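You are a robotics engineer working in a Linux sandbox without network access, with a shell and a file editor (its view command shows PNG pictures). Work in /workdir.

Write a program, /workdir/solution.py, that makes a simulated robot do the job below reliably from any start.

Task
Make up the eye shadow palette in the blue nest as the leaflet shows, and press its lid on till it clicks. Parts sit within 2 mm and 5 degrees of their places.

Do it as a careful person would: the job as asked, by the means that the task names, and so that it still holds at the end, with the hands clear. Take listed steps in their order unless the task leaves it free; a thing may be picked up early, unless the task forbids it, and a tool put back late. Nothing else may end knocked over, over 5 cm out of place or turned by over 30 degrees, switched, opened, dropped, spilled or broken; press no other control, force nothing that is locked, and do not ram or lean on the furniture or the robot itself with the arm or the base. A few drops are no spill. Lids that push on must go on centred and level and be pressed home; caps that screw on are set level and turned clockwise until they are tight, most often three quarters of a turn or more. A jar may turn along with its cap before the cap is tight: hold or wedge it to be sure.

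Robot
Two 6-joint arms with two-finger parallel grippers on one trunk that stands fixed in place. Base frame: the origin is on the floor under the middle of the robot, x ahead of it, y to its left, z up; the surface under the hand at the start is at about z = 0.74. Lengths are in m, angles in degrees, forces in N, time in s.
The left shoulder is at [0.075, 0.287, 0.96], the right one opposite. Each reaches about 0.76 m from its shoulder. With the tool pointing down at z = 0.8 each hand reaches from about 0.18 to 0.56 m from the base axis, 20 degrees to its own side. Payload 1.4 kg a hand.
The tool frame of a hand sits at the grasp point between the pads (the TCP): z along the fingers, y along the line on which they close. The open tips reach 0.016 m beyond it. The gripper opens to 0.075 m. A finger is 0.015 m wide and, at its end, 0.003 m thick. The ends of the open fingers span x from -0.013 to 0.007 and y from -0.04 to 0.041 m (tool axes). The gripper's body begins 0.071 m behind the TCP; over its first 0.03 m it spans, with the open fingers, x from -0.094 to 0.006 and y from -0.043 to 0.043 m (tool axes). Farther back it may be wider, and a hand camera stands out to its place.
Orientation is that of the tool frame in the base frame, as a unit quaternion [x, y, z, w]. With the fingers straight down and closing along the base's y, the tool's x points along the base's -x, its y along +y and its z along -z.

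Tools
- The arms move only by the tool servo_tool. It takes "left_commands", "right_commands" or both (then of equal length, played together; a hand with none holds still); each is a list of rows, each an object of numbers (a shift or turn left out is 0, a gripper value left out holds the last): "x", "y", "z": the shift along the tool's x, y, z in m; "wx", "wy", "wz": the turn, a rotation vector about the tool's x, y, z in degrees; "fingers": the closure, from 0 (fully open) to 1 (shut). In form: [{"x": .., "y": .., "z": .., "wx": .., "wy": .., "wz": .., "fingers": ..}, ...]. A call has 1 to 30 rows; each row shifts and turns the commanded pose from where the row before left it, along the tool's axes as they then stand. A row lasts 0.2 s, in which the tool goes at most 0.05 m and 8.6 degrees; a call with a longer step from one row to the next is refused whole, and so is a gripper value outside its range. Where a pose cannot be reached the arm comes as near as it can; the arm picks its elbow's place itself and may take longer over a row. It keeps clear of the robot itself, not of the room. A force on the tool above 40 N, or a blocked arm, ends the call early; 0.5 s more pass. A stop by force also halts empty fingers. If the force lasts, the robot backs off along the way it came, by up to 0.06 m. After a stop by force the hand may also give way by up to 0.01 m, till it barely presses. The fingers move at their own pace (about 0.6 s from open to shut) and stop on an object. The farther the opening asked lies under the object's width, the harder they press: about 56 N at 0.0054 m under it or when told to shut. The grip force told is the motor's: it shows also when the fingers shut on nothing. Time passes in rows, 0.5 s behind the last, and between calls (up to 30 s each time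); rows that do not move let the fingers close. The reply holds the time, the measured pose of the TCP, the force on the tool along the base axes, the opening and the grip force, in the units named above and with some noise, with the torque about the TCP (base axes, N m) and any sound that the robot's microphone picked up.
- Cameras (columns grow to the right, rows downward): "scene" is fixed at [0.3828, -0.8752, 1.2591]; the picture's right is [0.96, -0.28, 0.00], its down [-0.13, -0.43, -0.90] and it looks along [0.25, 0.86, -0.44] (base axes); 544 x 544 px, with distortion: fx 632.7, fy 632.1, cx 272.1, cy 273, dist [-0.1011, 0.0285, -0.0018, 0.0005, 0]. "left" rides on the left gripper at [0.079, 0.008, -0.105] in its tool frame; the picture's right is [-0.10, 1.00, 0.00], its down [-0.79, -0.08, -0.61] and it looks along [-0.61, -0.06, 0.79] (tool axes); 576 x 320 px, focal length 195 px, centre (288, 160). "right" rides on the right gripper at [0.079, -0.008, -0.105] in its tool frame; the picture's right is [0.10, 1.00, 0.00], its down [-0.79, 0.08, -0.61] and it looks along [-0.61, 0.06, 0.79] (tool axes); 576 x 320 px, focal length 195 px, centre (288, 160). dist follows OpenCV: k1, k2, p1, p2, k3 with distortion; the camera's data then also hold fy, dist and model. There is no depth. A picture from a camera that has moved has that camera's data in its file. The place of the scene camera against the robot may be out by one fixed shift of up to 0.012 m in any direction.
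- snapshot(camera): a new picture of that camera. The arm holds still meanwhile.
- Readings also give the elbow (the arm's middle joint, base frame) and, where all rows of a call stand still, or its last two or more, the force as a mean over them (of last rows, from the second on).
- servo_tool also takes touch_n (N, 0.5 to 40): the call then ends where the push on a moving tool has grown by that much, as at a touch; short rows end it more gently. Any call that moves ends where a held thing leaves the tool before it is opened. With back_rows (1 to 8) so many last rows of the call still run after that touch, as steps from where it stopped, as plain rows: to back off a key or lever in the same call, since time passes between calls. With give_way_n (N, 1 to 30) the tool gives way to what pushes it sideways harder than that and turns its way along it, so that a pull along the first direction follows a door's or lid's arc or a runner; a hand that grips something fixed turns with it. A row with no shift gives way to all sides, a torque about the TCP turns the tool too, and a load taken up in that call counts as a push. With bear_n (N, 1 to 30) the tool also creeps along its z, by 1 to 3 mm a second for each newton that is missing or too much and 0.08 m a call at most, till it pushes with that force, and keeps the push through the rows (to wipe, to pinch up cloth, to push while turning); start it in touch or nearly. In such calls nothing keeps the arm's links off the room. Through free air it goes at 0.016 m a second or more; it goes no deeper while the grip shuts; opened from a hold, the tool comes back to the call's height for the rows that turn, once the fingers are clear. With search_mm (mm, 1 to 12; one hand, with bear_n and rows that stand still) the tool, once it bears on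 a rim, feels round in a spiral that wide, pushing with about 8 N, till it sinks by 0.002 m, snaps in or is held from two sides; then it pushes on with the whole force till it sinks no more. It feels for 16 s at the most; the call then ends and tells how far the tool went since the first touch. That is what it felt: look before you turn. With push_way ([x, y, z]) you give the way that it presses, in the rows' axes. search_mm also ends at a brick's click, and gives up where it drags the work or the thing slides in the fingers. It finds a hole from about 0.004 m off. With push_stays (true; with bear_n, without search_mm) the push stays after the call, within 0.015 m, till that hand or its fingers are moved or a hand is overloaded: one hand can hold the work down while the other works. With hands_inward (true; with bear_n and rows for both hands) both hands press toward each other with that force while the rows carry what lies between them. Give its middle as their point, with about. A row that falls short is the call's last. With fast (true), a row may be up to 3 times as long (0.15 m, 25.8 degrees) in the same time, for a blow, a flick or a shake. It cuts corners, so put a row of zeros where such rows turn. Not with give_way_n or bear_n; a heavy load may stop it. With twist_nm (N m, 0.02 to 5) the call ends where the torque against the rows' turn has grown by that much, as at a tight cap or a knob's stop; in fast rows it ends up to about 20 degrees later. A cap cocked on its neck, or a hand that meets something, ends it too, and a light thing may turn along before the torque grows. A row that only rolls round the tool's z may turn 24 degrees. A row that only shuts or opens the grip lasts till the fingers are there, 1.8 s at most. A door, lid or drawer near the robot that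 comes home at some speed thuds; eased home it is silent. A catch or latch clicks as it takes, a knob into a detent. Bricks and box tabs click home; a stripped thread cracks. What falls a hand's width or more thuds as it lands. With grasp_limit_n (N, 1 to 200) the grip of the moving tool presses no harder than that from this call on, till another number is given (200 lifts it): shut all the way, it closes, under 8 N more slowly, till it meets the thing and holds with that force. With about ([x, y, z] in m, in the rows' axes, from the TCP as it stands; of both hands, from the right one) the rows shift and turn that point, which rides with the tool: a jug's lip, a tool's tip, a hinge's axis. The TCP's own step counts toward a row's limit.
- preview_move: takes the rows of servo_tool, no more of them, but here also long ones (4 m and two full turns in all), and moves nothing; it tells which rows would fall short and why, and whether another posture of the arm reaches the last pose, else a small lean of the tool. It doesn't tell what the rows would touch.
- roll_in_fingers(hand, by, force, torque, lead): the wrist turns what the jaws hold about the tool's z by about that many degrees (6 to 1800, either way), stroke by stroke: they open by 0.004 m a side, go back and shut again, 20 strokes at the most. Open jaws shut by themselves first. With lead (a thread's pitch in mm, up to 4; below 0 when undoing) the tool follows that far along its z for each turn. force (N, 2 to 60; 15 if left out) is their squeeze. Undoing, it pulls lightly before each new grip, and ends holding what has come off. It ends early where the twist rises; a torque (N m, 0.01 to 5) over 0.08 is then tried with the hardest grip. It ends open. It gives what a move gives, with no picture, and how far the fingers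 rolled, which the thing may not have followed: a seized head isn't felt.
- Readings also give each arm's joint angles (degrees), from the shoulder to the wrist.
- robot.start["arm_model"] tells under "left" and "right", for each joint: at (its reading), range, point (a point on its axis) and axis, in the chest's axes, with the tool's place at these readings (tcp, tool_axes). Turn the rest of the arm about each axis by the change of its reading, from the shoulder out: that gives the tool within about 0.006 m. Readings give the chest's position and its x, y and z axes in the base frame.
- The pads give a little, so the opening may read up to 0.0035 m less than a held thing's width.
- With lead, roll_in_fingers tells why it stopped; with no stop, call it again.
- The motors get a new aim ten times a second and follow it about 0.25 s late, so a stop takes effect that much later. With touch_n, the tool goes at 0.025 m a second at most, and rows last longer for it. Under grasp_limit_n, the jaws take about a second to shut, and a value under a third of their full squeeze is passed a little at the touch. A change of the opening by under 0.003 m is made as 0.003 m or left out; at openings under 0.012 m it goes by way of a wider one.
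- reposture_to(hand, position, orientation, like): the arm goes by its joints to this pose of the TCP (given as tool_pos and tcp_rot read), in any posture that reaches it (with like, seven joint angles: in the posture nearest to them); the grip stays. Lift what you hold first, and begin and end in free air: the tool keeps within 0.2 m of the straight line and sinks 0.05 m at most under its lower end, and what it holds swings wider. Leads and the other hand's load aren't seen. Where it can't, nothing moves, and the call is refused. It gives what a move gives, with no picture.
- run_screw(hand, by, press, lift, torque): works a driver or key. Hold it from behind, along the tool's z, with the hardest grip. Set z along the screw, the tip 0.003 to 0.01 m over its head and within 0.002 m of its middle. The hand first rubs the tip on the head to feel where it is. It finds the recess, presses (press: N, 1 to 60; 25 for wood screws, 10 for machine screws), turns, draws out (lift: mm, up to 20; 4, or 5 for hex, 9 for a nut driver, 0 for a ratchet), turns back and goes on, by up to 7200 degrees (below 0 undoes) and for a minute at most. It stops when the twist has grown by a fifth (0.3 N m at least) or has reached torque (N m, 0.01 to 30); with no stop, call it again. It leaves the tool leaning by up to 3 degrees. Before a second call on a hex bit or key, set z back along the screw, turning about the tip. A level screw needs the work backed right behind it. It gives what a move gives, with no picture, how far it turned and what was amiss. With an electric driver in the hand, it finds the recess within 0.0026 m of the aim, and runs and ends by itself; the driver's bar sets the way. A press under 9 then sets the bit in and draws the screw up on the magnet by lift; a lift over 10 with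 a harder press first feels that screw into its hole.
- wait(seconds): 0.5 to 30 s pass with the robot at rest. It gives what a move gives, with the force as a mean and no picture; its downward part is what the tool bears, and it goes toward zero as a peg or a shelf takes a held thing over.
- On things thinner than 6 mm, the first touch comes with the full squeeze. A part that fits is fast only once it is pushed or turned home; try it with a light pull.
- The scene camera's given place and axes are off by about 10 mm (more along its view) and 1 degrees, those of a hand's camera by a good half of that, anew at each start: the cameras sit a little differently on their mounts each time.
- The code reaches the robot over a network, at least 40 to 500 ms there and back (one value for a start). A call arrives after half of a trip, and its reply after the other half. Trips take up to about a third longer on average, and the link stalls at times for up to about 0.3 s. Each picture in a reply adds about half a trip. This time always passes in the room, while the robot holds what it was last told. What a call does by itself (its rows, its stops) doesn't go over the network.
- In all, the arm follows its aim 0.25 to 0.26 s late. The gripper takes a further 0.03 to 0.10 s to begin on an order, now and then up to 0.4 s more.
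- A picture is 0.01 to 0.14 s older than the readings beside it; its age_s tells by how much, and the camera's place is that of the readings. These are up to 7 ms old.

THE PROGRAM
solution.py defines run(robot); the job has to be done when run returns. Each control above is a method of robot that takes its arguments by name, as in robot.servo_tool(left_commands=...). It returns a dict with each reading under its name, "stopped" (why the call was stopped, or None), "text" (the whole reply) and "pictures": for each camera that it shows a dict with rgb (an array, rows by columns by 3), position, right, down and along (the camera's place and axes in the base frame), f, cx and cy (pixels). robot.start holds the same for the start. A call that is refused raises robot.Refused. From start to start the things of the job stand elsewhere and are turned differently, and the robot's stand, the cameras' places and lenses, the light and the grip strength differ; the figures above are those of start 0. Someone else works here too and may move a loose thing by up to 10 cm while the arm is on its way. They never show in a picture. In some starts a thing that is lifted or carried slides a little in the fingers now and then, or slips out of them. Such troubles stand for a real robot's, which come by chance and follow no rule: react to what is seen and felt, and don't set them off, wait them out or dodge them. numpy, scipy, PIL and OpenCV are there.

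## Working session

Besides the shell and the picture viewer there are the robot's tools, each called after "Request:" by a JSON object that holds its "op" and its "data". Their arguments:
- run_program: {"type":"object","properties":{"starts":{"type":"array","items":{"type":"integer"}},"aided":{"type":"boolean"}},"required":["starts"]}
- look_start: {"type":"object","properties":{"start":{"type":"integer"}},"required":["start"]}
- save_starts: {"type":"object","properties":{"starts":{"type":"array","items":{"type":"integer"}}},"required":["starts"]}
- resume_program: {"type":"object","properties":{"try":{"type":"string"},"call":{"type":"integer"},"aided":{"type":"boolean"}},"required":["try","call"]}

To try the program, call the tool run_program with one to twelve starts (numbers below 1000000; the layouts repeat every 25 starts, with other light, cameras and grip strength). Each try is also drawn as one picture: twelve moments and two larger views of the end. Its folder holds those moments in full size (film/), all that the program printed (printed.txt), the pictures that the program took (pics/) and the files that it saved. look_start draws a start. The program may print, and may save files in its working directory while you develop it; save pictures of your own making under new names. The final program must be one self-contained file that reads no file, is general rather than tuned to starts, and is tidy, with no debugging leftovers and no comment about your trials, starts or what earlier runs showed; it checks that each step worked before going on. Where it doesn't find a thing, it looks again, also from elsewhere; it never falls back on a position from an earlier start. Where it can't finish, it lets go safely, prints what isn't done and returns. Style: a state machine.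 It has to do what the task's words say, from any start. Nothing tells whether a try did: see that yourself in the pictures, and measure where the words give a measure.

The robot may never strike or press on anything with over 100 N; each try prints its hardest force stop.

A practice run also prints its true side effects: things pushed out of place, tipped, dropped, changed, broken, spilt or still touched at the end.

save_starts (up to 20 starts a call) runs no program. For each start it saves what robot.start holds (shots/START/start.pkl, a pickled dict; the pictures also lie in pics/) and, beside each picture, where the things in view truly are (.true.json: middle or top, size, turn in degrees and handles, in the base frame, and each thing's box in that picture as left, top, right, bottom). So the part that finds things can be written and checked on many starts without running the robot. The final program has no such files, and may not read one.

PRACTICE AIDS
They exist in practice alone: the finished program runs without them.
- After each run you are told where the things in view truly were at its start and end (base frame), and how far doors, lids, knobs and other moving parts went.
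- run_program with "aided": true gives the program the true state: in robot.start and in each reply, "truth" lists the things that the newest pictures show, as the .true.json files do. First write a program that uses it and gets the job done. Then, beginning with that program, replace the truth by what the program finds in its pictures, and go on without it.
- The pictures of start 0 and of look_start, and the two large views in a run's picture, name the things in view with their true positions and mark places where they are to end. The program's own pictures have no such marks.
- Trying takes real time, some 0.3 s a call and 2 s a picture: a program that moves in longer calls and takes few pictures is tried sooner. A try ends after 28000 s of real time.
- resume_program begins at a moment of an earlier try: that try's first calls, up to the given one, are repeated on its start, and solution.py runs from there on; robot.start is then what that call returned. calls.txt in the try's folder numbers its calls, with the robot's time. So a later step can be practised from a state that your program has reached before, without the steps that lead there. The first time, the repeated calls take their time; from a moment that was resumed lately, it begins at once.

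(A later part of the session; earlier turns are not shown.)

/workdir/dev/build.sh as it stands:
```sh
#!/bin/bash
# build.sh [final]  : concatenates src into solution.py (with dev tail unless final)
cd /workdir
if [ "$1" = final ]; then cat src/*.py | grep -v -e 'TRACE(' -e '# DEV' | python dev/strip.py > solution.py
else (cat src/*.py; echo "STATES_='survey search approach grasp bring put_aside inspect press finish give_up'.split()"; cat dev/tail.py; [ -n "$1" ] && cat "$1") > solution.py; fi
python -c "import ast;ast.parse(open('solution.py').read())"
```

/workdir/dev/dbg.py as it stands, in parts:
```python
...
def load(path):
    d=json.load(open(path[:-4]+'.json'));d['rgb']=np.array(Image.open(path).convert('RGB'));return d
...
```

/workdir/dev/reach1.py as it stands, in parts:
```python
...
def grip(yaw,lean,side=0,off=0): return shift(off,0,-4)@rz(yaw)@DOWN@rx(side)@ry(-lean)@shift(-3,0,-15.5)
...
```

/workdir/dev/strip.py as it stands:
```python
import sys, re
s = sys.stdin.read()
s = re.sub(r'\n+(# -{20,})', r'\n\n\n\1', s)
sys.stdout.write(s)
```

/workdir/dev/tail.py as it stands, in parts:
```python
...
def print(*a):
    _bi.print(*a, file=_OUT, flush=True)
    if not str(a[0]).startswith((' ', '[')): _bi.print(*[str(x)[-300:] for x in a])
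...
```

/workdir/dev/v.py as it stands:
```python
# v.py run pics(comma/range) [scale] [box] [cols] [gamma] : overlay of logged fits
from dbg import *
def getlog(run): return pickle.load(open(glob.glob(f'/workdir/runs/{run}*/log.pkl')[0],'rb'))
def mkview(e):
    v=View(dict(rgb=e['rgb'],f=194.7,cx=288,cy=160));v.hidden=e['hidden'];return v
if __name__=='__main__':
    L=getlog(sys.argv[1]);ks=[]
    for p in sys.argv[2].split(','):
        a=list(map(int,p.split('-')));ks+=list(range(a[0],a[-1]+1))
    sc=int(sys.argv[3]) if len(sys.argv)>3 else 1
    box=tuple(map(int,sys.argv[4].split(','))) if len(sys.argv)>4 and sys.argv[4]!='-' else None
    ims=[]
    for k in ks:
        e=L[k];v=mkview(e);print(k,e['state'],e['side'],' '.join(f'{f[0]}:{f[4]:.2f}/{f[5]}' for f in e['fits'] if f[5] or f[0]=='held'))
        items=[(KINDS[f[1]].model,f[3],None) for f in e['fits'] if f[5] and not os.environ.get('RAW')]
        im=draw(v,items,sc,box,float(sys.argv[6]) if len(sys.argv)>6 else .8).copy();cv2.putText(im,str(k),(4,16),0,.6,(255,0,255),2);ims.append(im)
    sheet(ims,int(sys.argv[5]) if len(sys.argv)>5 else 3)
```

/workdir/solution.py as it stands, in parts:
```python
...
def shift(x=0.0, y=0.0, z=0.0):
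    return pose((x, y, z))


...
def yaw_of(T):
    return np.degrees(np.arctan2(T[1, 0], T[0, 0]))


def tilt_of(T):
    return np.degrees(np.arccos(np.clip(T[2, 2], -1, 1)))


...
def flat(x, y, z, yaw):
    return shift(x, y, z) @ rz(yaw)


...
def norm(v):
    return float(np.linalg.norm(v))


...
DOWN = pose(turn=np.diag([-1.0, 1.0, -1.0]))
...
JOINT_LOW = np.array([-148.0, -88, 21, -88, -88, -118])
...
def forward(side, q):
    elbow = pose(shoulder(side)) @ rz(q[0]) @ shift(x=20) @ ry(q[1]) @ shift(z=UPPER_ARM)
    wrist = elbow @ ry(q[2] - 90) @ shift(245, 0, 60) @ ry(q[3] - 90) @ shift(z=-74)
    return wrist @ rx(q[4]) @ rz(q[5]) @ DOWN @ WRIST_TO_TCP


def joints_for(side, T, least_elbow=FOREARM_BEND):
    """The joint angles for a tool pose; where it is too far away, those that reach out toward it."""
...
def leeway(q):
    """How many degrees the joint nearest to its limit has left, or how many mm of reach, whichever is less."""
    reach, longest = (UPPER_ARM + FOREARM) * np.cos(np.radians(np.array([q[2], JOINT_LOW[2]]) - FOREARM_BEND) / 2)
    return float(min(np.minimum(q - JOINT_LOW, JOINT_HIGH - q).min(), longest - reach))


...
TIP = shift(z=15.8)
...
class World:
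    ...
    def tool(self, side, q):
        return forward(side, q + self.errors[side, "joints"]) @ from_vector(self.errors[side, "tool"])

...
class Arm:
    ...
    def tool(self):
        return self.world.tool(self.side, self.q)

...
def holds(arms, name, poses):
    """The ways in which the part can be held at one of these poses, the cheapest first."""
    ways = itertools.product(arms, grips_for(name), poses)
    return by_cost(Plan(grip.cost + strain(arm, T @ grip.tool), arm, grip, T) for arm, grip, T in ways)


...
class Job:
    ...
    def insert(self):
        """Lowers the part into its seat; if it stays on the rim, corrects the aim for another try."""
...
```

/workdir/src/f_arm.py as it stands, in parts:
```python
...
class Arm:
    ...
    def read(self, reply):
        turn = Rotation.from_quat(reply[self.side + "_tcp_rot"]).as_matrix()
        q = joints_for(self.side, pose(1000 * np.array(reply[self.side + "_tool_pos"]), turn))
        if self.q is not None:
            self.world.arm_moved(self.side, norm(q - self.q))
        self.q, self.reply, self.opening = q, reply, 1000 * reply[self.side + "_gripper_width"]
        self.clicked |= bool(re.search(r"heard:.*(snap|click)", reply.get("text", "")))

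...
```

```bash
cd /workdir && python - <<'E'
import glob,re,numpy as np,collections
num=lambda s:[float(x) for x in re.findall(r'-?\d+\.?\d*',s)]
rows=[];acc=[]
for d in sorted(glob.glob('runs/03[68]_*')+glob.glob('runs/04[2-6]_*')):
    t=open(d+'/dev.txt').read()
    for m in re.finditer(r'\[bring lid c\d+ p\d+\]\n((?:[^\[].*\n)*)(\[\w+)[^\n]*\n((?:[^\[].*\n)*)',t):
        D=[num(l)[:7] for l in m.group(1).split('\n') if l.startswith('  down')]
        rows+=D
        if m.group(2)=='[inspect' and D:
            L=[num(l) for l in m.group(3).split('\n') if l.startswith('  lies  lid')]
            acc.append((d[5:],len(D),D[-1],L[-1] if L else None))
R=np.array(rows); print(len(R))
H,xe,ye=np.histogram2d(R[:,2],R[:,6]-R[:,2],[np.arange(-0.5,6.6,0.5),[0,.5,1,1.5,2,2.5,9]])
for a,h in zip(xe,H): print('%4.1f'%a,h.astype(int))
print('landings',collections.Counter(a[1] for a in acc).most_common())
print('lies z',np.percentile([a[3][2] for a in acc if a[3]],[0,10,50,90,100]),'down z',np.percentile([a[2][2] for a in acc],[0,10,50,90,100]))
for lo,hi in((-1,2.3),(2.3,2.8),(2.8,3.4),(3.4,9)):
    S=R[(R[:,2]>=lo)&(R[:,2]<hi)]; print(lo,hi,len(S),'rms x,y',np.sqrt((S[:,:2]**2).mean(0)).round(2),'mean',S[:,:2].mean(0).round(2))
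E
```

```text
212
-0.5 [0 0 0 0 0 0]
 0.0 [0 0 0 0 0 0]
 0.5 [0 3 3 0 0 0]
 1.0 [5 9 2 1 0 0]
 1.5 [14 20  9  0  2  0]
 2.0 [4 8 7 3 1 3]
 2.5 [1 1 3 3 0 0]
 3.0 [2 3 2 3 1 0]
 3.5 [11 19  8  1  0  2]
 4.0 [11 13  7  0  1  0]
 4.5 [5 6 9 0 1 0]
 5.0 [0 0 5 0 0 0]
 5.5 [0 0 0 0 0 0]
 6.0 [0 0 0 0 0 0]
landings [(2, 18), (1, 14), (4, 9), (3, 8), (5, 2), (8, 2), (6, 2), (7, 1)]
lies z [0.4  0.9  1.5  2.05 3.3 ] down z [0.6  0.95 1.6  1.9  3.  ]
-1 2.3 88 rms x,y [0.6  0.42] mean [-0.16  0.  ]
2.3 2.8 8 rms x,y [0.84 0.25] mean [-0.36 -0.06]
2.8 3.4 14 rms x,y [1.27 0.86] mean [-0.36  0.18]
3.4 9 102 rms x,y [1.06 1.06] mean [ 0.02 -0.21]
```

```bash
cd /workdir && python - <<'E'
import pickle, numpy as np
np.set_printoptions(precision=1, suppress=True, linewidth=200)
for run,a,b in(('109',208,222),('106',288,300)):
    M=pickle.load(open('/workdir/runs/046_start%s/moves.pkl'%run,'rb'))
    for m in M:
        if a<=m[1]<=b: print(m[0][0],m[1],m[2],m[7],'cmd',m[3],'lag',m[4],'q-cmd',m[5]-m[3],m[6],m[8])
E
awk '/^\[(approach|search) green/{f=1} /grasp green/{f=0} f' runs/046_start106/dev.txt | cut -c1-150 | head -50; cd dev && python v.py 046_start109 86,87,88,89,90,91 1 - 3 2>&1 | tail -6
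```

```text
r 209 bring gold let_go cmd [28.6 48.2 84.4 47.3  2.4 98.4] lag [ 0.1  0.9 -0.6 -0.1  0.  -0.6] q-cmd [-0.1 -1.3  0.4  0.3 -0.   0.6] True [-0.7, -0.4, 1.8]
r 210 bring gold go cmd [28.7 42.6 83.4 53.9  2.4 98.3] lag [ 0.1  0.9 -0.6 -0.1  0.  -0.6] q-cmd [-0.2 -0.1  0.8 -0.5  0.   0.7] True [-0.2, 0.0, 0.2]
r 213 approach brown travel cmd [-17.3   4.7 106.4  68.8   2.   12.7] lag [ 0.1  0.9 -0.6 -0.1  0.  -0.6] q-cmd [-0.3  0.5 -0.6  0.1 -0.2  0.8] True [1.1, -0.2, -0.5]
l 214 approach brown travel cmd [45.5 37.8 93.2 46.6 -1.1 40. ] lag [-0.1  0.6 -0.3  0.1  0.1 -0.2] q-cmd [-1.6 -3.  -0.4  5.5 -4.3  0.6] True [0.6, -7.4, 11.9]
l 216 approach brown lower cmd [46.6 39.2 96.4 42.2 -0.9 38.7] lag [-0.1  0.6 -0.3  0.1  0.1 -0.2] q-cmd [-1.9 -5.  -2.4  8.4 -6.2  1.3] True [2.8, -7.2, 21.6]
l 218 approach brown lower cmd [48.6 43.6 99.6 37.1  2.8 37.6] lag [ 1.7  4.2  2.1 -3.5  3.7 -1.1] q-cmd [ -3.7  -9.8  -5.7  15.6 -11.9   3.4] False [-0.2, -0.4, 0.8]
l 220 search brown travel cmd [ 19.5   1.7 103.1  64.5  21.6  64.9] lag [0. 0. 0. 0. 0. 0.] q-cmd [ 0.   0.   4.2 -4.4  1.7 -0.8] True [1.1, -0.1, -0.3]
l 222 search brown travel cmd [  6.4  -5.6 119.4  62.1  10.8  78.6] lag [0. 0. 0. 0. 0. 0.] q-cmd [ 0.1  1.   3.7 -3.9  2.3 -0.8] True [0.8, -0.1, 0.8]
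r 289 approach green land cmd [-16.3  75.7  32.9  45.5   5.5  16.2] lag [-0.3  1.5 -3.   1.3  0.1  0. ] q-cmd [ 0.3 -2.3  3.4 -1.3 -0.   0.1] True [1.1, 0.0, 2.6]
r 290 approach green lower cmd [-16.2  75.9  28.3  49.8   5.4  16.2] lag [-0.3  1.5 -3.   1.3  0.1  0. ] q-cmd [ 0.2 -2.1  4.5 -1.7  0.2  0.1] True [-0.2, -0.2, -0.9]
r 292 approach green lower cmd [-16.1  78.   24.   51.9   5.3  16.1] lag [-0.3  1.7 -3.6  1.5 -0.  -0. ] q-cmd [ 0.3 -1.5  4.4 -1.6 -0.1 -0. ] True [1.9, -0.3, -0.9]
r 294 approach green lower cmd [-16.   79.1  20.   53.9   5.3  16.1] lag [-0.3  1.5 -4.3  1.6  0.1  0. ] q-cmd [ 0.3 -3.9 13.3 -0.2 -0.7  0.3] False [4.2, -1.1, -0.2]
r 296 search green travel cmd [-13.2  31.6  63.3  56.9  -3.3  -5. ] lag [0. 0. 0. 0. 0. 0.] q-cmd [-0.1  0.7  0.6  0.4  0.2  0.1] True [2.4, 0.1, 1.2]
r 298 search green travel cmd [-13.3  61.1  47.6  54.9   2.4  14.3] lag [0. 0. 0. 0. 0. 0.] q-cmd [-0.2 -1.2  2.  -2.3 -0.3 -0.2] True [-1.4, 0.2, 0.5]
r 300 approach green travel cmd [-15.4  69.9  31.8  52.3   5.2  15.7] lag [0. 0. 0. 0. 0. 0.] q-cmd [ 0.  -1.9  2.9 -2.6 -0.2 -0.5] True [-4.4, 0.7, -1.0]
[approach green c272 p107]
  plan right 44 True -90 28 [ 478.1 -114.9]
[approach green c274 p108]
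  plan right 50 True -90 22 [ 478.1 -114.9]
[approach green c276 p109]
  hover [ 3.3 -1.7  1.5] [-0.2  1.3 -2.1  0.7 -0.  -0.1]
[search green c280 p111]
  plan right 45 True -90 22 [ 478.3 -115.1]
[approach green c282 p112]
  hover [0.3 1.1 1.5] [-0.3  1.2 -2.4  1.   0.1  0.2]
  hover [2.7 0.2 0.8] [-0.3  1.5 -3.   1.3  0.1  0. ]
  felt 18.3 -2.3
  off [ 5.3  0.4 -0.7 -0.3  0.3  0.1]
  off [ 8.5  0.4  6.1 -0.2  0.9  0.2]
   STOP 294 stopped in row 10 (right hand): the arm was blocked (hand on something outside); the commanded pose is now the measured one
  off 0
[search green c295 p118]
  plan right 79 True -90 22 [ 479.8 -114.4]
[approach green c299 p120]
  plan right 43 True -90 28 [ 479.8 -114.4]
[approach green c301 p121]
  plan right 91 True -90 22 [ 479.8 -114.4]
[approach green c303 p122]
  plan right 80 True -90 28 [ 479.8 -114.4]
[approach green c305 p123]
  plan right 81 True -90 22 [ 479.8 -114.4]
[approach green c307 p124]
  plan right 104 True -90 28 [ 479.8 -114.4]
[approach green c309 p125]
  hover [-1.9  0.9 -1.6] [-0.   0.7 -1.   0.9 -0.3 -0.1]
  hover [-2.6 -0.3 -1.4] [-0.   0.9 -1.2  1.2 -0.3 -0. ]
  felt 13.0 3.0
  off [-2.4  1.3 -0.5 -0.1 -0.3 -0. ]
  off [-1.4  1.  -0.5 -0.1 -0.1 -0. ]
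86 inspect gold right nest:0.99/374 case:0.89/122 insert:0.89/197 cream:1.00/48 pink:1.00/39 gold:1.00/31
87 approach brown left brown:0.58/13
88 approach brown left brown:0.61/13
89 approach brown left brown:0.30/4
90 search brown left 
91 search brown left lid:1.00/114
```

View /tmp/a.png

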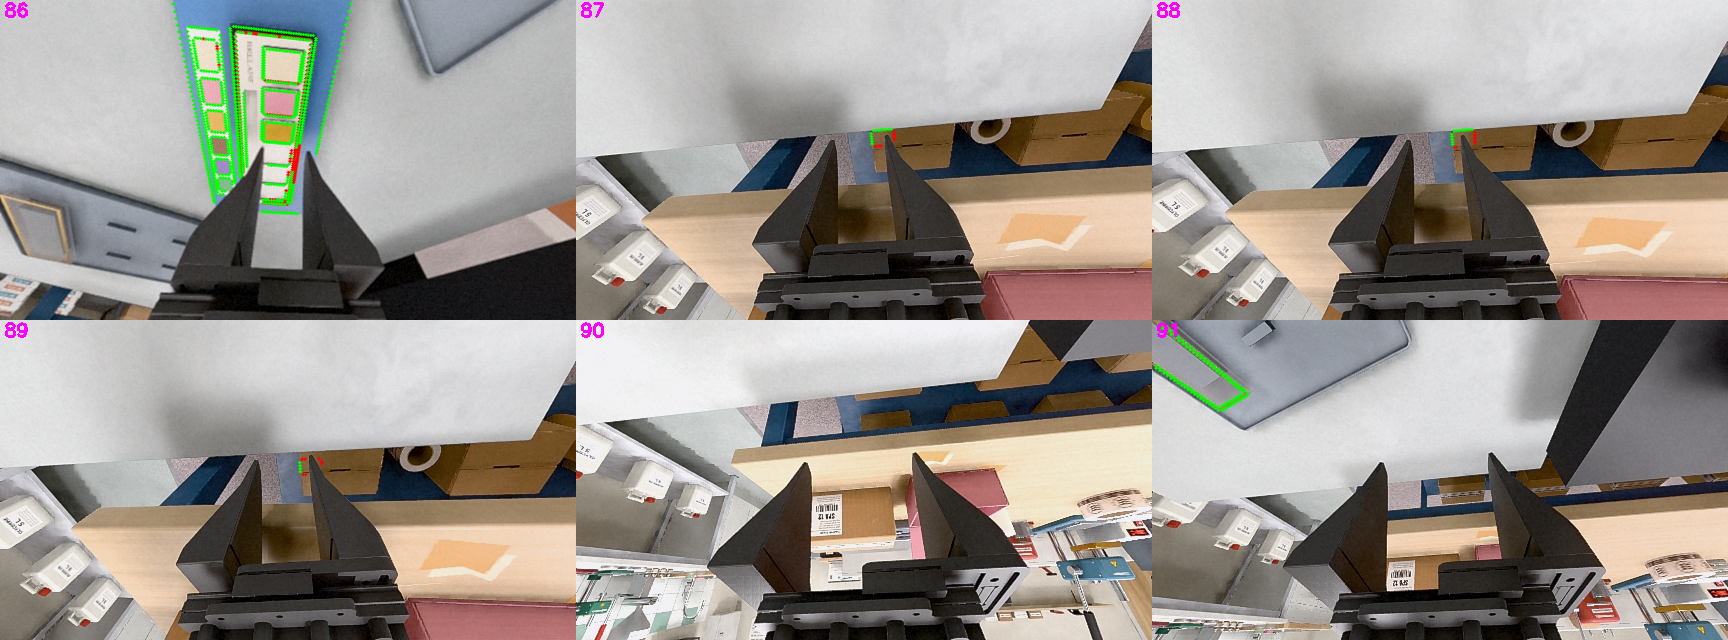

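```bash
cd /workdir; dev/build.sh final && cp solution.py /tmp/sol.py && dev/build.sh && python - <<'E'
import pickle, glob, sys, numpy as np
sys.path.insert(0,'/tmp'); import sol
from sol import *
np.set_printoptions(precision=1, suppress=True, linewidth=200)
d=collections.defaultdict(list)
for f in sorted(glob.glob('/workdir/runs/04[256]_*/moves.pkl')):
    for m in pickle.load(open(f,'rb')):
        side,n,st,c,l,q,ok,who,F=m
        if not ok: continue
        d[who].append((norm((forward(side,c-l)@TIP-forward(side,q)@TIP)[:3,3]),np.abs(q-c)[4],f[14:26],n))
for k,v in d.items():
    a=np.array([x[:2] for x in v]); print(k,len(v),np.percentile(a[:,0],[50,99,99.9]),np.percentile(a[:,1],[50,99,99.9]),[(round(x[0]),x[2],x[3]) for x in sorted(v)[-3:]])
class A:
    def __init__(s,side): s.side=side
    def joints(s,T): return joints_for(s.side,T,JOINT_LOW[2])
arms=[A('left'),A('right')]
P=flat(629,-447,760,-91)
for p in holds(arms,'green',[P])[:10]:
    T=P@p.grip.tool; q=p.arm.joints(T); print(round(p.cost),p.arm.side,round(yaw_of(p.grip.tool@DOWN)),round(tilt_of(p.grip.tool@DOWN)),round(leeway(q),1),round(leeway(p.arm.joints(shift(z=25)@T)),1),q)
L=pickle.load(open('/workdir/runs/046_start109/log.pkl','rb'))
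for k,e in enumerate(L[:88]):
    for f in e['fits']:
        if f[0]=='brown': print(k,e['state'],e['side'],(e['cam']@f[3])[:3,3],round(f[4],2),f[5],round(norm(f[3][:3,3])))
E
```

```text
travel 1467 [ 3.7 17.4 35.2] [0.2 1.1 2.5] [(34, '046_start109', 234), (36, '046_start109', 238), (37, '046_start109', 214)]
lower 1636 [ 1.6  7.1 22.7] [0.2 0.7 2.1] [(22, '046_start109', 312), (25, '046_start109', 369), (56, '046_start109', 216)]
grasp 406 [1.  4.2 4.9] [0.1 0.6 1.5] [(4, '045_start92/', 175), (4, '046_start106', 397), (5, '046_start105', 210)]
go 1098 [ 7.7 10.5 17.1] [0.1 0.6 1.8] [(14, '046_start106', 302), (17, '046_start106', 275), (23, '046_start106', 306)]
land 1061 [ 7.3 11.7 15.1] [0.2 0.9 1.2] [(14, '042_start6/m', 347), (15, '042_start5/m', 258), (15, '046_start101', 359)]
let_go 332 [ 4.5 15.7 16.4] [0.2 0.7 1.1] [(16, '042_start5/m', 259), (16, '046_start101', 360), (16, '042_start64/', 360)]
press 118 [ 7.3 55.6 56.9] [0.9 2.5 2.5] [(54, '046_start104', 341), (56, '046_start101', 398), (57, '046_start100', 544)]
19 right 90 28 24.5 21.5 [-15.6  67.   49.9  35.9   6.8  13. ]
26 right 90 34 44.0 42.7 [-16.2  60.5  65.   21.4   8.4  12.7]
42 search cream left [340.3 551.8 756.8] 0.85 34 281
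45 search cream left [341.  544.6 759.2] 0.0 0 356
87 approach brown left [328.6 548.2 758.7] 0.58 13 211
```

```bash
cd /workdir/dev && python - <<'E'
import pickle, numpy as np
np.set_printoptions(precision=1, suppress=True, linewidth=200)
L=pickle.load(open('/workdir/runs/046_start106/log.pkl','rb'))
for k,e in enumerate(L):
    for f in e['fits']:
        if f[0]=='green' and k<130:
            T=e['cam']@f[3]; G=e['cam']@f[2]
            print(k,e['state'],e['side'][0],'guess',G[:3,3],'fit',T[:3,3],'tilt %.0f'%np.degrees(np.arccos(T[2,2])),round(f[4],2),f[5],round(np.linalg.norm(f[3][:3,3])),e['q'])
E
python v.py 046_start106 107,108,109,110,120,121,122,123 3 208,70,160,120 4 >/dev/null 2>&1
```

```text
44 search cream r guess [ 609.9 -468.3  760.9] fit [ 606.9 -466.5  764.7] tilt 1 1.0 30 205 [-7.9 54.5 55.3 41.8  3.7 12.3]
45 approach cream r guess [ 607.5 -466.   763. ] fit [ 607.1 -465.3  763.8] tilt 1 1.0 33 179 [-8.5 61.8 47.7 43.4  2.5 10.1]
46 approach cream r guess [ 606.5 -464.7  762.8] fit [ 605.8 -464.4  763.3] tilt 0 1.0 33 164 [-8.6 64.  49.1 40.5  2.5  9.5]
47 approach cream r guess [ 607.8 -464.5  760.1] fit [ 607.  -463.7  761.1] tilt 0 1.0 34 160 [-8.5 65.2 47.6 40.4  2.1  9.3]
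48 approach cream r guess [ 606.7 -464.   759.6] fit [ 606.5 -463.8  759.9] tilt 0 1.0 35 153 [-8.3 66.1 49.1 38.3  2.1  9.5]
56 approach pink r guess [ 604.9 -465.3  760.2] fit [ 604.9 -465.3  760.2] tilt 0 0.0 0 182 [ 4.7 54.6 62.4 58.3 -0.2 86.1]
57 approach pink r guess [ 606.  -464.6  759.9] fit [ 606.  -464.6  759.9] tilt 0 0.0 0 166 [ 4.4 55.1 66.2 54.  -0.1 87.4]
58 approach pink r guess [ 606.2 -464.7  760.2] fit [ 606.2 -464.7  760.2] tilt 0 0.0 0 158 [ 4.4 55.9 66.7 52.6 -0.1 87.2]
59 approach pink r guess [ 605.7 -464.5  759.7] fit [ 605.7 -464.5  759.7] tilt 0 0.0 0 149 [ 4.3 56.9 67.1 51.2 -0.2 87.3]
60 approach pink r guess [ 606.1 -463.9  760.1] fit [ 606.1 -463.9  760.1] tilt 0 0.0 0 149 [ 4.3 56.9 67.2 51.1 -0.2 87.2]
68 approach gold r guess [ 607.6 -468.3  762.7] fit [ 606.7 -467.3  764.5] tilt 0 1.0 32 194 [-21.6  63.7  45.1  66.5  -0.5 -66.6]
69 approach gold r guess [ 606.3 -466.3  760.6] fit [ 605.4 -465.7  762. ] tilt 0 1.0 35 178 [-21.9  65.8  45.7  64.1  -0.5 -66.3]
70 approach gold r guess [ 605.5 -465.7  760.4] fit [ 604.6 -465.2  761.7] tilt 0 1.0 36 173 [-22.   65.7  47.3  62.1  -0.1 -66.2]
71 approach gold r guess [ 605.2 -464.4  759.8] fit [ 604.6 -463.9  760.2] tilt 0 1.0 38 166 [-22.1  66.   48.5  60.1  -0.2 -66.5]
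72 approach gold r guess [ 605.8 -464.9  760. ] fit [ 605.3 -464.5  760.6] tilt 0 1.0 37 167 [-22.1  66.1  48.2  60.5  -0.3 -66.4]
73 approach gold r guess [ 605.6 -464.4  760. ] fit [ 605.6 -464.   760. ] tilt 0 1.0 37 167 [-22.1  66.1  48.5  60.2  -0.3 -66.1]
74 approach gold r guess [ 605.4 -464.6  760.1] fit [ 605.  -464.   760.6] tilt 0 1.0 39 165 [-21.9  66.3  48.3  60.3  -0.5 -66.5]
81 approach brown r guess [ 608.1 -466.5  761.9] fit [ 607.5 -466.2  762.8] tilt 0 1.0 38 211 [-0.8 61.  50.4 42.  -1.1  2.1]
82 approach brown r guess [ 605.5 -465.6  759.9] fit [ 604.4 -464.4  761.2] tilt 0 1.0 44 198 [-1.  62.  52.7 38.2 -0.1  2.8]
83 approach brown r guess [ 605.8 -465.1  760.1] fit [ 604.8 -463.9  761.2] tilt 0 1.0 45 193 [-1.1 63.8 51.1 38.6 -0.3  2.6]
84 approach brown r guess [ 605.7 -464.3  759.9] fit [ 604.7 -463.   760.9] tilt 0 1.0 45 188 [-1.  64.1 53.2 35.8 -0.6  2.3]
85 grasp brown r guess [ 605.8 -465.2  759.2] fit [ 604.4 -462.9  760.7] tilt 0 1.0 45 189 [-0.9 63.8 53.4 35.8 -0.8  2.4]
86 grasp brown r guess [ 605.6 -465.3  760. ] fit [ 603.4 -462.6  762. ] tilt 0 1.0 46 188 [-0.9 63.8 53.4 35.7 -0.6  2.4]
87 grasp brown r guess [ 605.2 -465.1  760.4] fit [ 603.6 -463.6  761. ] tilt 0 1.0 46 189 [-0.9 64.  53.1 35.9 -0.4  2.2]
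96 approach purple r guess [ 603.9 -465.8  760. ] fit [ 604.3 -466.2  761. ] tilt 0 1.0 36 170 [-3.9 54.1 63.6 57.9  0.  95.2]
97 approach purple r guess [ 605.  -465.1  760.2] fit [ 605.1 -465.   760.2] tilt 0 1.0 43 154 [-4.  54.9 66.6 54.1 -0.3 95.7]
98 approach purple r guess [ 604.6 -465.5  760.1] fit [ 604.5 -465.4  759.6] tilt 0 1.0 45 145 [-4.1 55.5 67.9 52.  -0.  95.7]
99 approach purple r guess [ 605.4 -465.1  760.1] fit [ 605.3 -465.   760.1] tilt 0 1.0 47 137 [-4.  55.9 69.3 49.7 -0.1 95.8]
107 approach green r guess [ 604.9 -465.5  760.1] fit [ 601.9 -470.1  763.9] tilt 0 0.29 9 166 [-15.4  67.5  36.7  49.1   4.3  15.2]
107 approach green r guess [ 618. -470.  760.] fit [ 612.4 -470.7  764.6] tilt 1 1.0 27 173 [-15.4  67.5  36.7  49.1   4.3  15.2]
108 approach green r guess [ 613.5 -470.9  763.4] fit [ 616.2 -468.8  761. ] tilt 1 0.28 7 167 [-16.3  63.4  48.8  38.1   6.6  16. ]
108 approach green r guess [ 606. -468.  760.] fit [ 604.8 -467.9  760.5] tilt 1 1.0 31 159 [-16.3  63.4  48.8  38.1   6.6  16. ]
109 approach green r guess [ 604.8 -467.9  760.4] fit [ 608.2 -467.2  760.3] tilt 1 1.0 29 177 [-16.   65.6  39.6  47.3   5.1  15.7]
110 approach green r guess [ 608.8 -468.   758.3] fit [ 605.2 -469.1  761.8] tilt 1 0.34 10 150 [-15.7  70.4  37.3  46.2   5.2  16.1]
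111 search green r guess [ 596. -464.  760.] fit [ 596.8 -464.9  760.2] tilt 1 1.0 14 354 [-13.   30.5  65.6  54.4  -3.5  -4.9]
112 approach green r guess [ 596.8 -465.   760.1] fit [ 607.6 -470.   764.9] tilt 1 1.0 27 174 [-15.5  64.   43.4  45.6   4.9  15.2]
113 approach green r guess [ 602.2 -468.3  766.5] fit [ 611.4 -470.   762.5] tilt 2 1.0 27 163 [-15.7  69.3  36.8  48.1   5.3  16.2]
114 approach green r guess [ 604.4 -469.3  766.1] fit [ 612.3 -469.8  760.9] tilt 2 1.0 28 160 [-16.   70.8  35.6  48.2   5.4  16.5]
115 approach green r guess [ 608.4 -469.8  762.7] fit [ 616.7 -470.4  759.9] tilt 1 0.96 27 153 [-16.   73.8  32.8  48.    5.6  16.2]
116 approach green r guess [ 610.5 -470.2  760. ] fit [ 615.7 -470.6  761.8] tilt 0 0.75 21 146 [-15.8  76.5  28.4  50.3   5.3  16.1]
117 approach green r guess [ 611.7 -470.   760.1] fit [ 611.7 -470.   760.1] tilt 0 0.0 0 162 [-15.7  75.2  33.3  53.8   4.7  16.4]
119 search green r guess [ 608. -466.  760.] fit [ 607.4 -466.   760.9] tilt 1 1.0 19 212 [-13.5  59.9  49.6  52.6   2.2  14.1]
120 approach green r guess [ 607.6 -466.   760.6] fit [ 619.6 -470.4  749.6] tilt 1 0.07 2 187 [-15.4  68.   34.6  49.7   5.   15.2]
120 approach green r guess [ 628. -474.  760.] fit [ 619.1 -472.7  768.9] tilt 1 1.0 27 173 [-15.4  68.   34.6  49.7   5.   15.2]
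121 approach green r guess [ 621.3 -472.6  766.5] fit [ 619.8 -471.9  768. ] tilt 0 0.0 0 160 [-16.   65.4  43.2  40.6   6.7  15.7]
121 approach green r guess [ 606. -470.  760.] fit [ 607.8 -469.3  759.2] tilt 1 1.0 33 157 [-16.   65.4  43.2  40.6   6.7  15.7]
122 approach green r guess [ 607.6 -469.3  759.4] fit [ 603.1 -470.1  764. ] tilt 0 0.25 8 165 [-15.8  67.6  35.1  49.    5.8  15.9]
122 approach green r guess [ 622. -470.  760.] fit [ 616.7 -470.9  765. ] tilt 0 1.0 29 174 [-15.8  67.6  35.1  49.    5.8  15.9]
123 approach green r guess [ 618.  -471.1  763.5] fit [ 618.  -471.1  763.5] tilt 0 0.0 0 160 [-16.1  65.2  45.8  39.4   6.9  16.2]
123 approach green r guess [ 594. -468.  760.] fit [ 601.2 -466.8  753.3] tilt 2 1.0 32 154 [-16.1  65.2  45.8  39.4   6.9  16.2]
124 approach green r guess [ 599.9 -466.7  754.7] fit [ 594.9 -467.3  759.6] tilt 1 0.12 4 163 [-15.9  64.3  43.2  44.5   5.9  16.1]
124 approach green r guess [ 612. -468.  760.] fit [ 611.4 -468.3  761. ] tilt 0 1.0 29 174 [-15.9  64.3  43.2  44.5   5.9  16.1]
125 approach green r guess [ 611.6 -468.4  760.7] fit [ 609.1 -468.3  761.8] tilt 1 1.0 30 162 [-16.   60.9  51.9  35.3   6.7  15.6]
126 approach green r guess [ 610.9 -468.   760.9] fit [ 609.5 -468.   761.2] tilt 1 1.0 29 152 [-16.   60.8  55.9  30.6   7.2  15.8]
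127 approach green r guess [ 611.4 -468.   760. ] fit [ 609.8 -468.   760.7] tilt 0 1.0 30 147 [-16.   61.9  55.8  29.7   6.9  15.8]
128 approach green r guess [ 608.5 -467.8  760.1] fit [ 611.3 -468.5  757.4] tilt 0 1.0 28 146 [-16.1  61.9  58.3  27.5   7.2  15.9]
129 approach green r guess [ 608.  -468.   760.1] fit [ 611.3 -468.4  758. ] tilt 0 1.0 28 146 [-16.2  62.   58.2  27.7   7.1  15.9]
```

View /tmp/a.png

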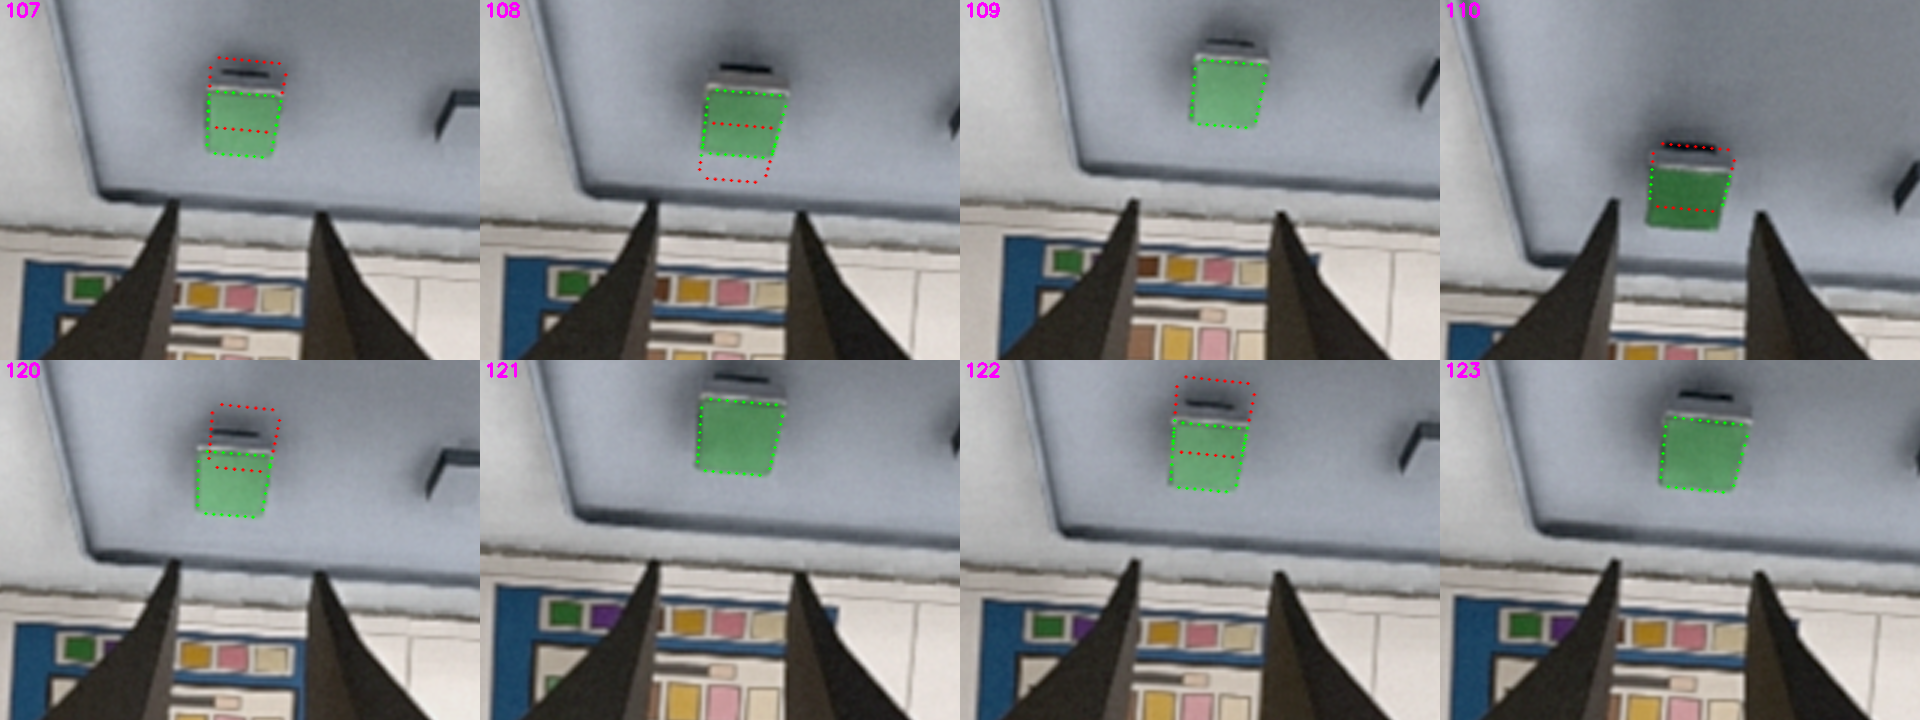

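```bash
cd /workdir && python - <<'E'
import pickle, glob, numpy as np, collections
np.set_printoptions(precision=1, suppress=True, linewidth=200)
rows=[]
for f in sorted(glob.glob('runs/04[256]_*/log.pkl')):
    L=pickle.load(open(f,'rb')); prev=None
    for k,e in enumerate(L):
        st=e['state'].split()
        if st[0] in('approach','bring'):
            want=st[1] if st[0]=='approach' else 'nest'
            F=[x for x in e['fits'] if x[0]==want]
            if F and F[-1][4]>0.75:
                g,t=F[0][2][:3,3],F[-1][3][:3,3]
                lat=np.linalg.norm(np.cross(t-g,g/np.linalg.norm(g)))
                same=prev is not None and prev[0]==k-1 and prev[1]==e['state'] and prev[2]==e['side']
                if same: rows.append((min(e['q'][2],prev[3][2]),abs(e['q'][2]-prev[3][2]),lat,f[5:17],k,e['side'][0]))
                prev=(k,e['state'],e['side'],e['q'])
R=np.array([r[:3] for r in rows])
for lo,hi in((0,30),(30,35),(35,40),(40,45),(45,50),(50,60),(60,80),(80,180)):
    S=R[(R[:,0]>=lo)&(R[:,0]<hi)&(R[:,2]<30)]; print(lo,hi,len(S),np.percentile(S[:,2],[50,90,99]))
for r in sorted(rows,key=lambda r:-r[2])[:22]: print(np.array(r[:3]),*r[3:])
E
```

```text
0 30 10 [0.6 4.3 4.3]
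30 35 45 [0.7 2.  9.8]
35 40 136 [ 0.6  1.6 14.2]
40 45 204 [0.6 1.5 2.5]
45 50 271 [0.5 1.3 2.2]
50 60 559 [0.5 1.2 2.3]
60 80 532 [0.5 1.3 2.3]
80 180 421 [0.5 1.2 2. ]
[35.1 10.8 18.7] 046_start106 123 r
[37.2 10.3 16.2] 042_start6/l 96 r
[34.6  8.6 14.5] 046_start106 121 r
[43.2  2.7 12.8] 046_start106 124 r
[35.1  8.2 10.6] 046_start106 122 r
[37.2  7.6 10.3] 042_start6/l 97 r
[35.8 11.7  9.1] 042_start6/l 95 r
[36.7 12.   8.2] 046_start106 108 r
[22.1  3.6  4.3] 042_start58/ 131 l
[28.4  4.4  4.3] 046_start106 116 r
[34.9  4.2  3.7] 045_start91/ 138 l
[36.8  6.6  3.5] 046_start106 113 r
[37.6 11.2  3. ] 046_start114 58 r
[41.8  1.9  2.9] 046_start114 71 r
[52.3  3.1  2.9] 042_start6/l 99 r
[39.1  2.1  2.9] 045_start91/ 137 l
[55.9  3.3  2.8] 045_start90/ 106 r
[68.8  2.   2.8] 042_start13/ 94 r
[60.   1.9  2.8] 042_start13/ 71 r
[39.2  5.   2.8] 042_start64/ 60 r
[78.   4.3  2.7] 046_start104 51 r
[59.1  1.9  2.7] 046_start113 80 r
```

```bash
cd /workdir && ls runs/046_start106/film | head -20; python - <<'E'
import pickle, numpy as np, cv2, glob
np.set_printoptions(precision=1, suppress=True, linewidth=200)
L=pickle.load(open('runs/046_start106/log.pkl','rb'))
a=cv2.imread(glob.glob('shots/6/pics/*scene.png')[0])
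b=np.vstack([L[k]['rgb'][...,::-1] for k in (107,117)])
c=np.vstack([L[k]['rgb'][...,::-1] for k in (108,118)])
a=cv2.resize(a,(640,640))
cv2.imwrite('/tmp/a.png',np.hstack([a,b,c]))
M=pickle.load(open('runs/046_start106/moves.pkl','rb'))
for m in M:
    if 272<=m[1]<=312: print(m[0][0],m[1],m[7],'cmd',m[3],'q-cmd',m[5]-m[3],m[6],m[8])
E
```

```text
00_0s.png
01_40s.png
02_74s.png
03_120s.png
04_170s.png
05_220s.png
06_310s.png
07_386s.png
08_533s.png
09_741s.png
10_824s.png
11_920s.png
r 273 travel cmd [-15.7  69.4  34.5  50.1   4.7  15.6] q-cmd [ 0.3 -1.9  2.3 -1.1 -0.5 -0.4] True [-1.9, 0.8, 0.3]
r 275 go cmd [-16.6  62.3  48.9  36.9   6.9  16.2] q-cmd [ 0.3  1.1 -0.1  1.2 -0.3 -0.2] True [4.3, -0.9, -1.0]
r 277 go cmd [-16.   69.1  34.9  49.8   5.   15.7] q-cmd [ 0.  -3.5  4.7 -2.5  0.1 -0. ] True [-5.2, 1.1, -0.4]
r 279 lower cmd [-15.9  71.7  35.   47.1   5.2  16. ] q-cmd [ 0.2 -1.4  2.3 -0.8  0.   0.1] True [0.7, -0.6, 0.1]
r 281 travel cmd [-13.   30.9  65.8  54.6  -3.4  -5.1] q-cmd [ 0.  -0.5 -0.1 -0.2 -0.   0.2] True [-0.7, 0.3, 0.5]
r 283 travel cmd [-15.8  65.6  41.1  47.    5.2  15.6] q-cmd [ 0.3 -1.7  2.3 -1.4 -0.3 -0.3] True [0.1, 1.4, -0.7]
r 285 lower cmd [-16.1  70.5  34.4  49.1   5.4  16.3] q-cmd [ 0.4 -1.2  2.4 -1.  -0.1 -0.2] True [-0.1, -0.1, 0.4]
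r 287 lower cmd [-16.3  72.6  31.8  49.8   5.5  16.3] q-cmd [ 0.3 -1.8  3.9 -1.6 -0.   0.2] True [1.1, -0.9, 0.1]
r 289 land cmd [-16.3  75.7  32.9  45.5   5.5  16.2] q-cmd [ 0.3 -2.3  3.4 -1.3 -0.   0.1] True [1.1, 0.0, 2.6]
r 290 lower cmd [-16.2  75.9  28.3  49.8   5.4  16.2] q-cmd [ 0.2 -2.1  4.5 -1.7  0.2  0.1] True [-0.2, -0.2, -0.9]
r 292 lower cmd [-16.1  78.   24.   51.9   5.3  16.1] q-cmd [ 0.3 -1.5  4.4 -1.6 -0.1 -0. ] True [1.9, -0.3, -0.9]
r 294 lower cmd [-16.   79.1  20.   53.9   5.3  16.1] q-cmd [ 0.3 -3.9 13.3 -0.2 -0.7  0.3] False [4.2, -1.1, -0.2]
r 296 travel cmd [-13.2  31.6  63.3  56.9  -3.3  -5. ] q-cmd [-0.1  0.7  0.6  0.4  0.2  0.1] True [2.4, 0.1, 1.2]
r 298 travel cmd [-13.3  61.1  47.6  54.9   2.4  14.3] q-cmd [-0.2 -1.2  2.  -2.3 -0.3 -0.2] True [-1.4, 0.2, 0.5]
r 300 travel cmd [-15.4  69.9  31.8  52.3   5.2  15.7] q-cmd [ 0.  -1.9  2.9 -2.6 -0.2 -0.5] True [-4.4, 0.7, -1.0]
r 302 go cmd [-16.1  64.3  42.9  40.9   6.9  15.9] q-cmd [ 0.2  1.1  0.4 -0.3 -0.2 -0.2] True [4.6, -1.2, -0.1]
r 304 go cmd [-15.7  70.2  31.4  52.2   5.4  16.2] q-cmd [-0.  -2.6  3.6 -3.2  0.4 -0.3] True [-4.0, 1.1, -0.3]
r 306 go cmd [-16.1  62.9  46.4  38.8   7.1  16.2] q-cmd [ 0.   2.4 -0.5  0.6 -0.2  0. ] True [4.8, -0.4, 0.2]
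r 308 go cmd [-15.7  65.8  41.3  46.8   5.4  16.3] q-cmd [-0.2 -1.5  1.9 -2.3  0.4 -0.2] True [-1.4, 0.6, 0.0]
r 310 go cmd [-16.   60.5  51.8  35.8   6.9  15.8] q-cmd [ 0.   0.4  0.2 -0.5 -0.2 -0.1] True [0.4, 0.8, 0.5]
r 312 lower cmd [-16.   61.5  54.8  31.7   6.8  15.7] q-cmd [ 0.  -0.7  1.1 -1.   0.4  0.1] True [1.0, 0.3, 0.0]
```

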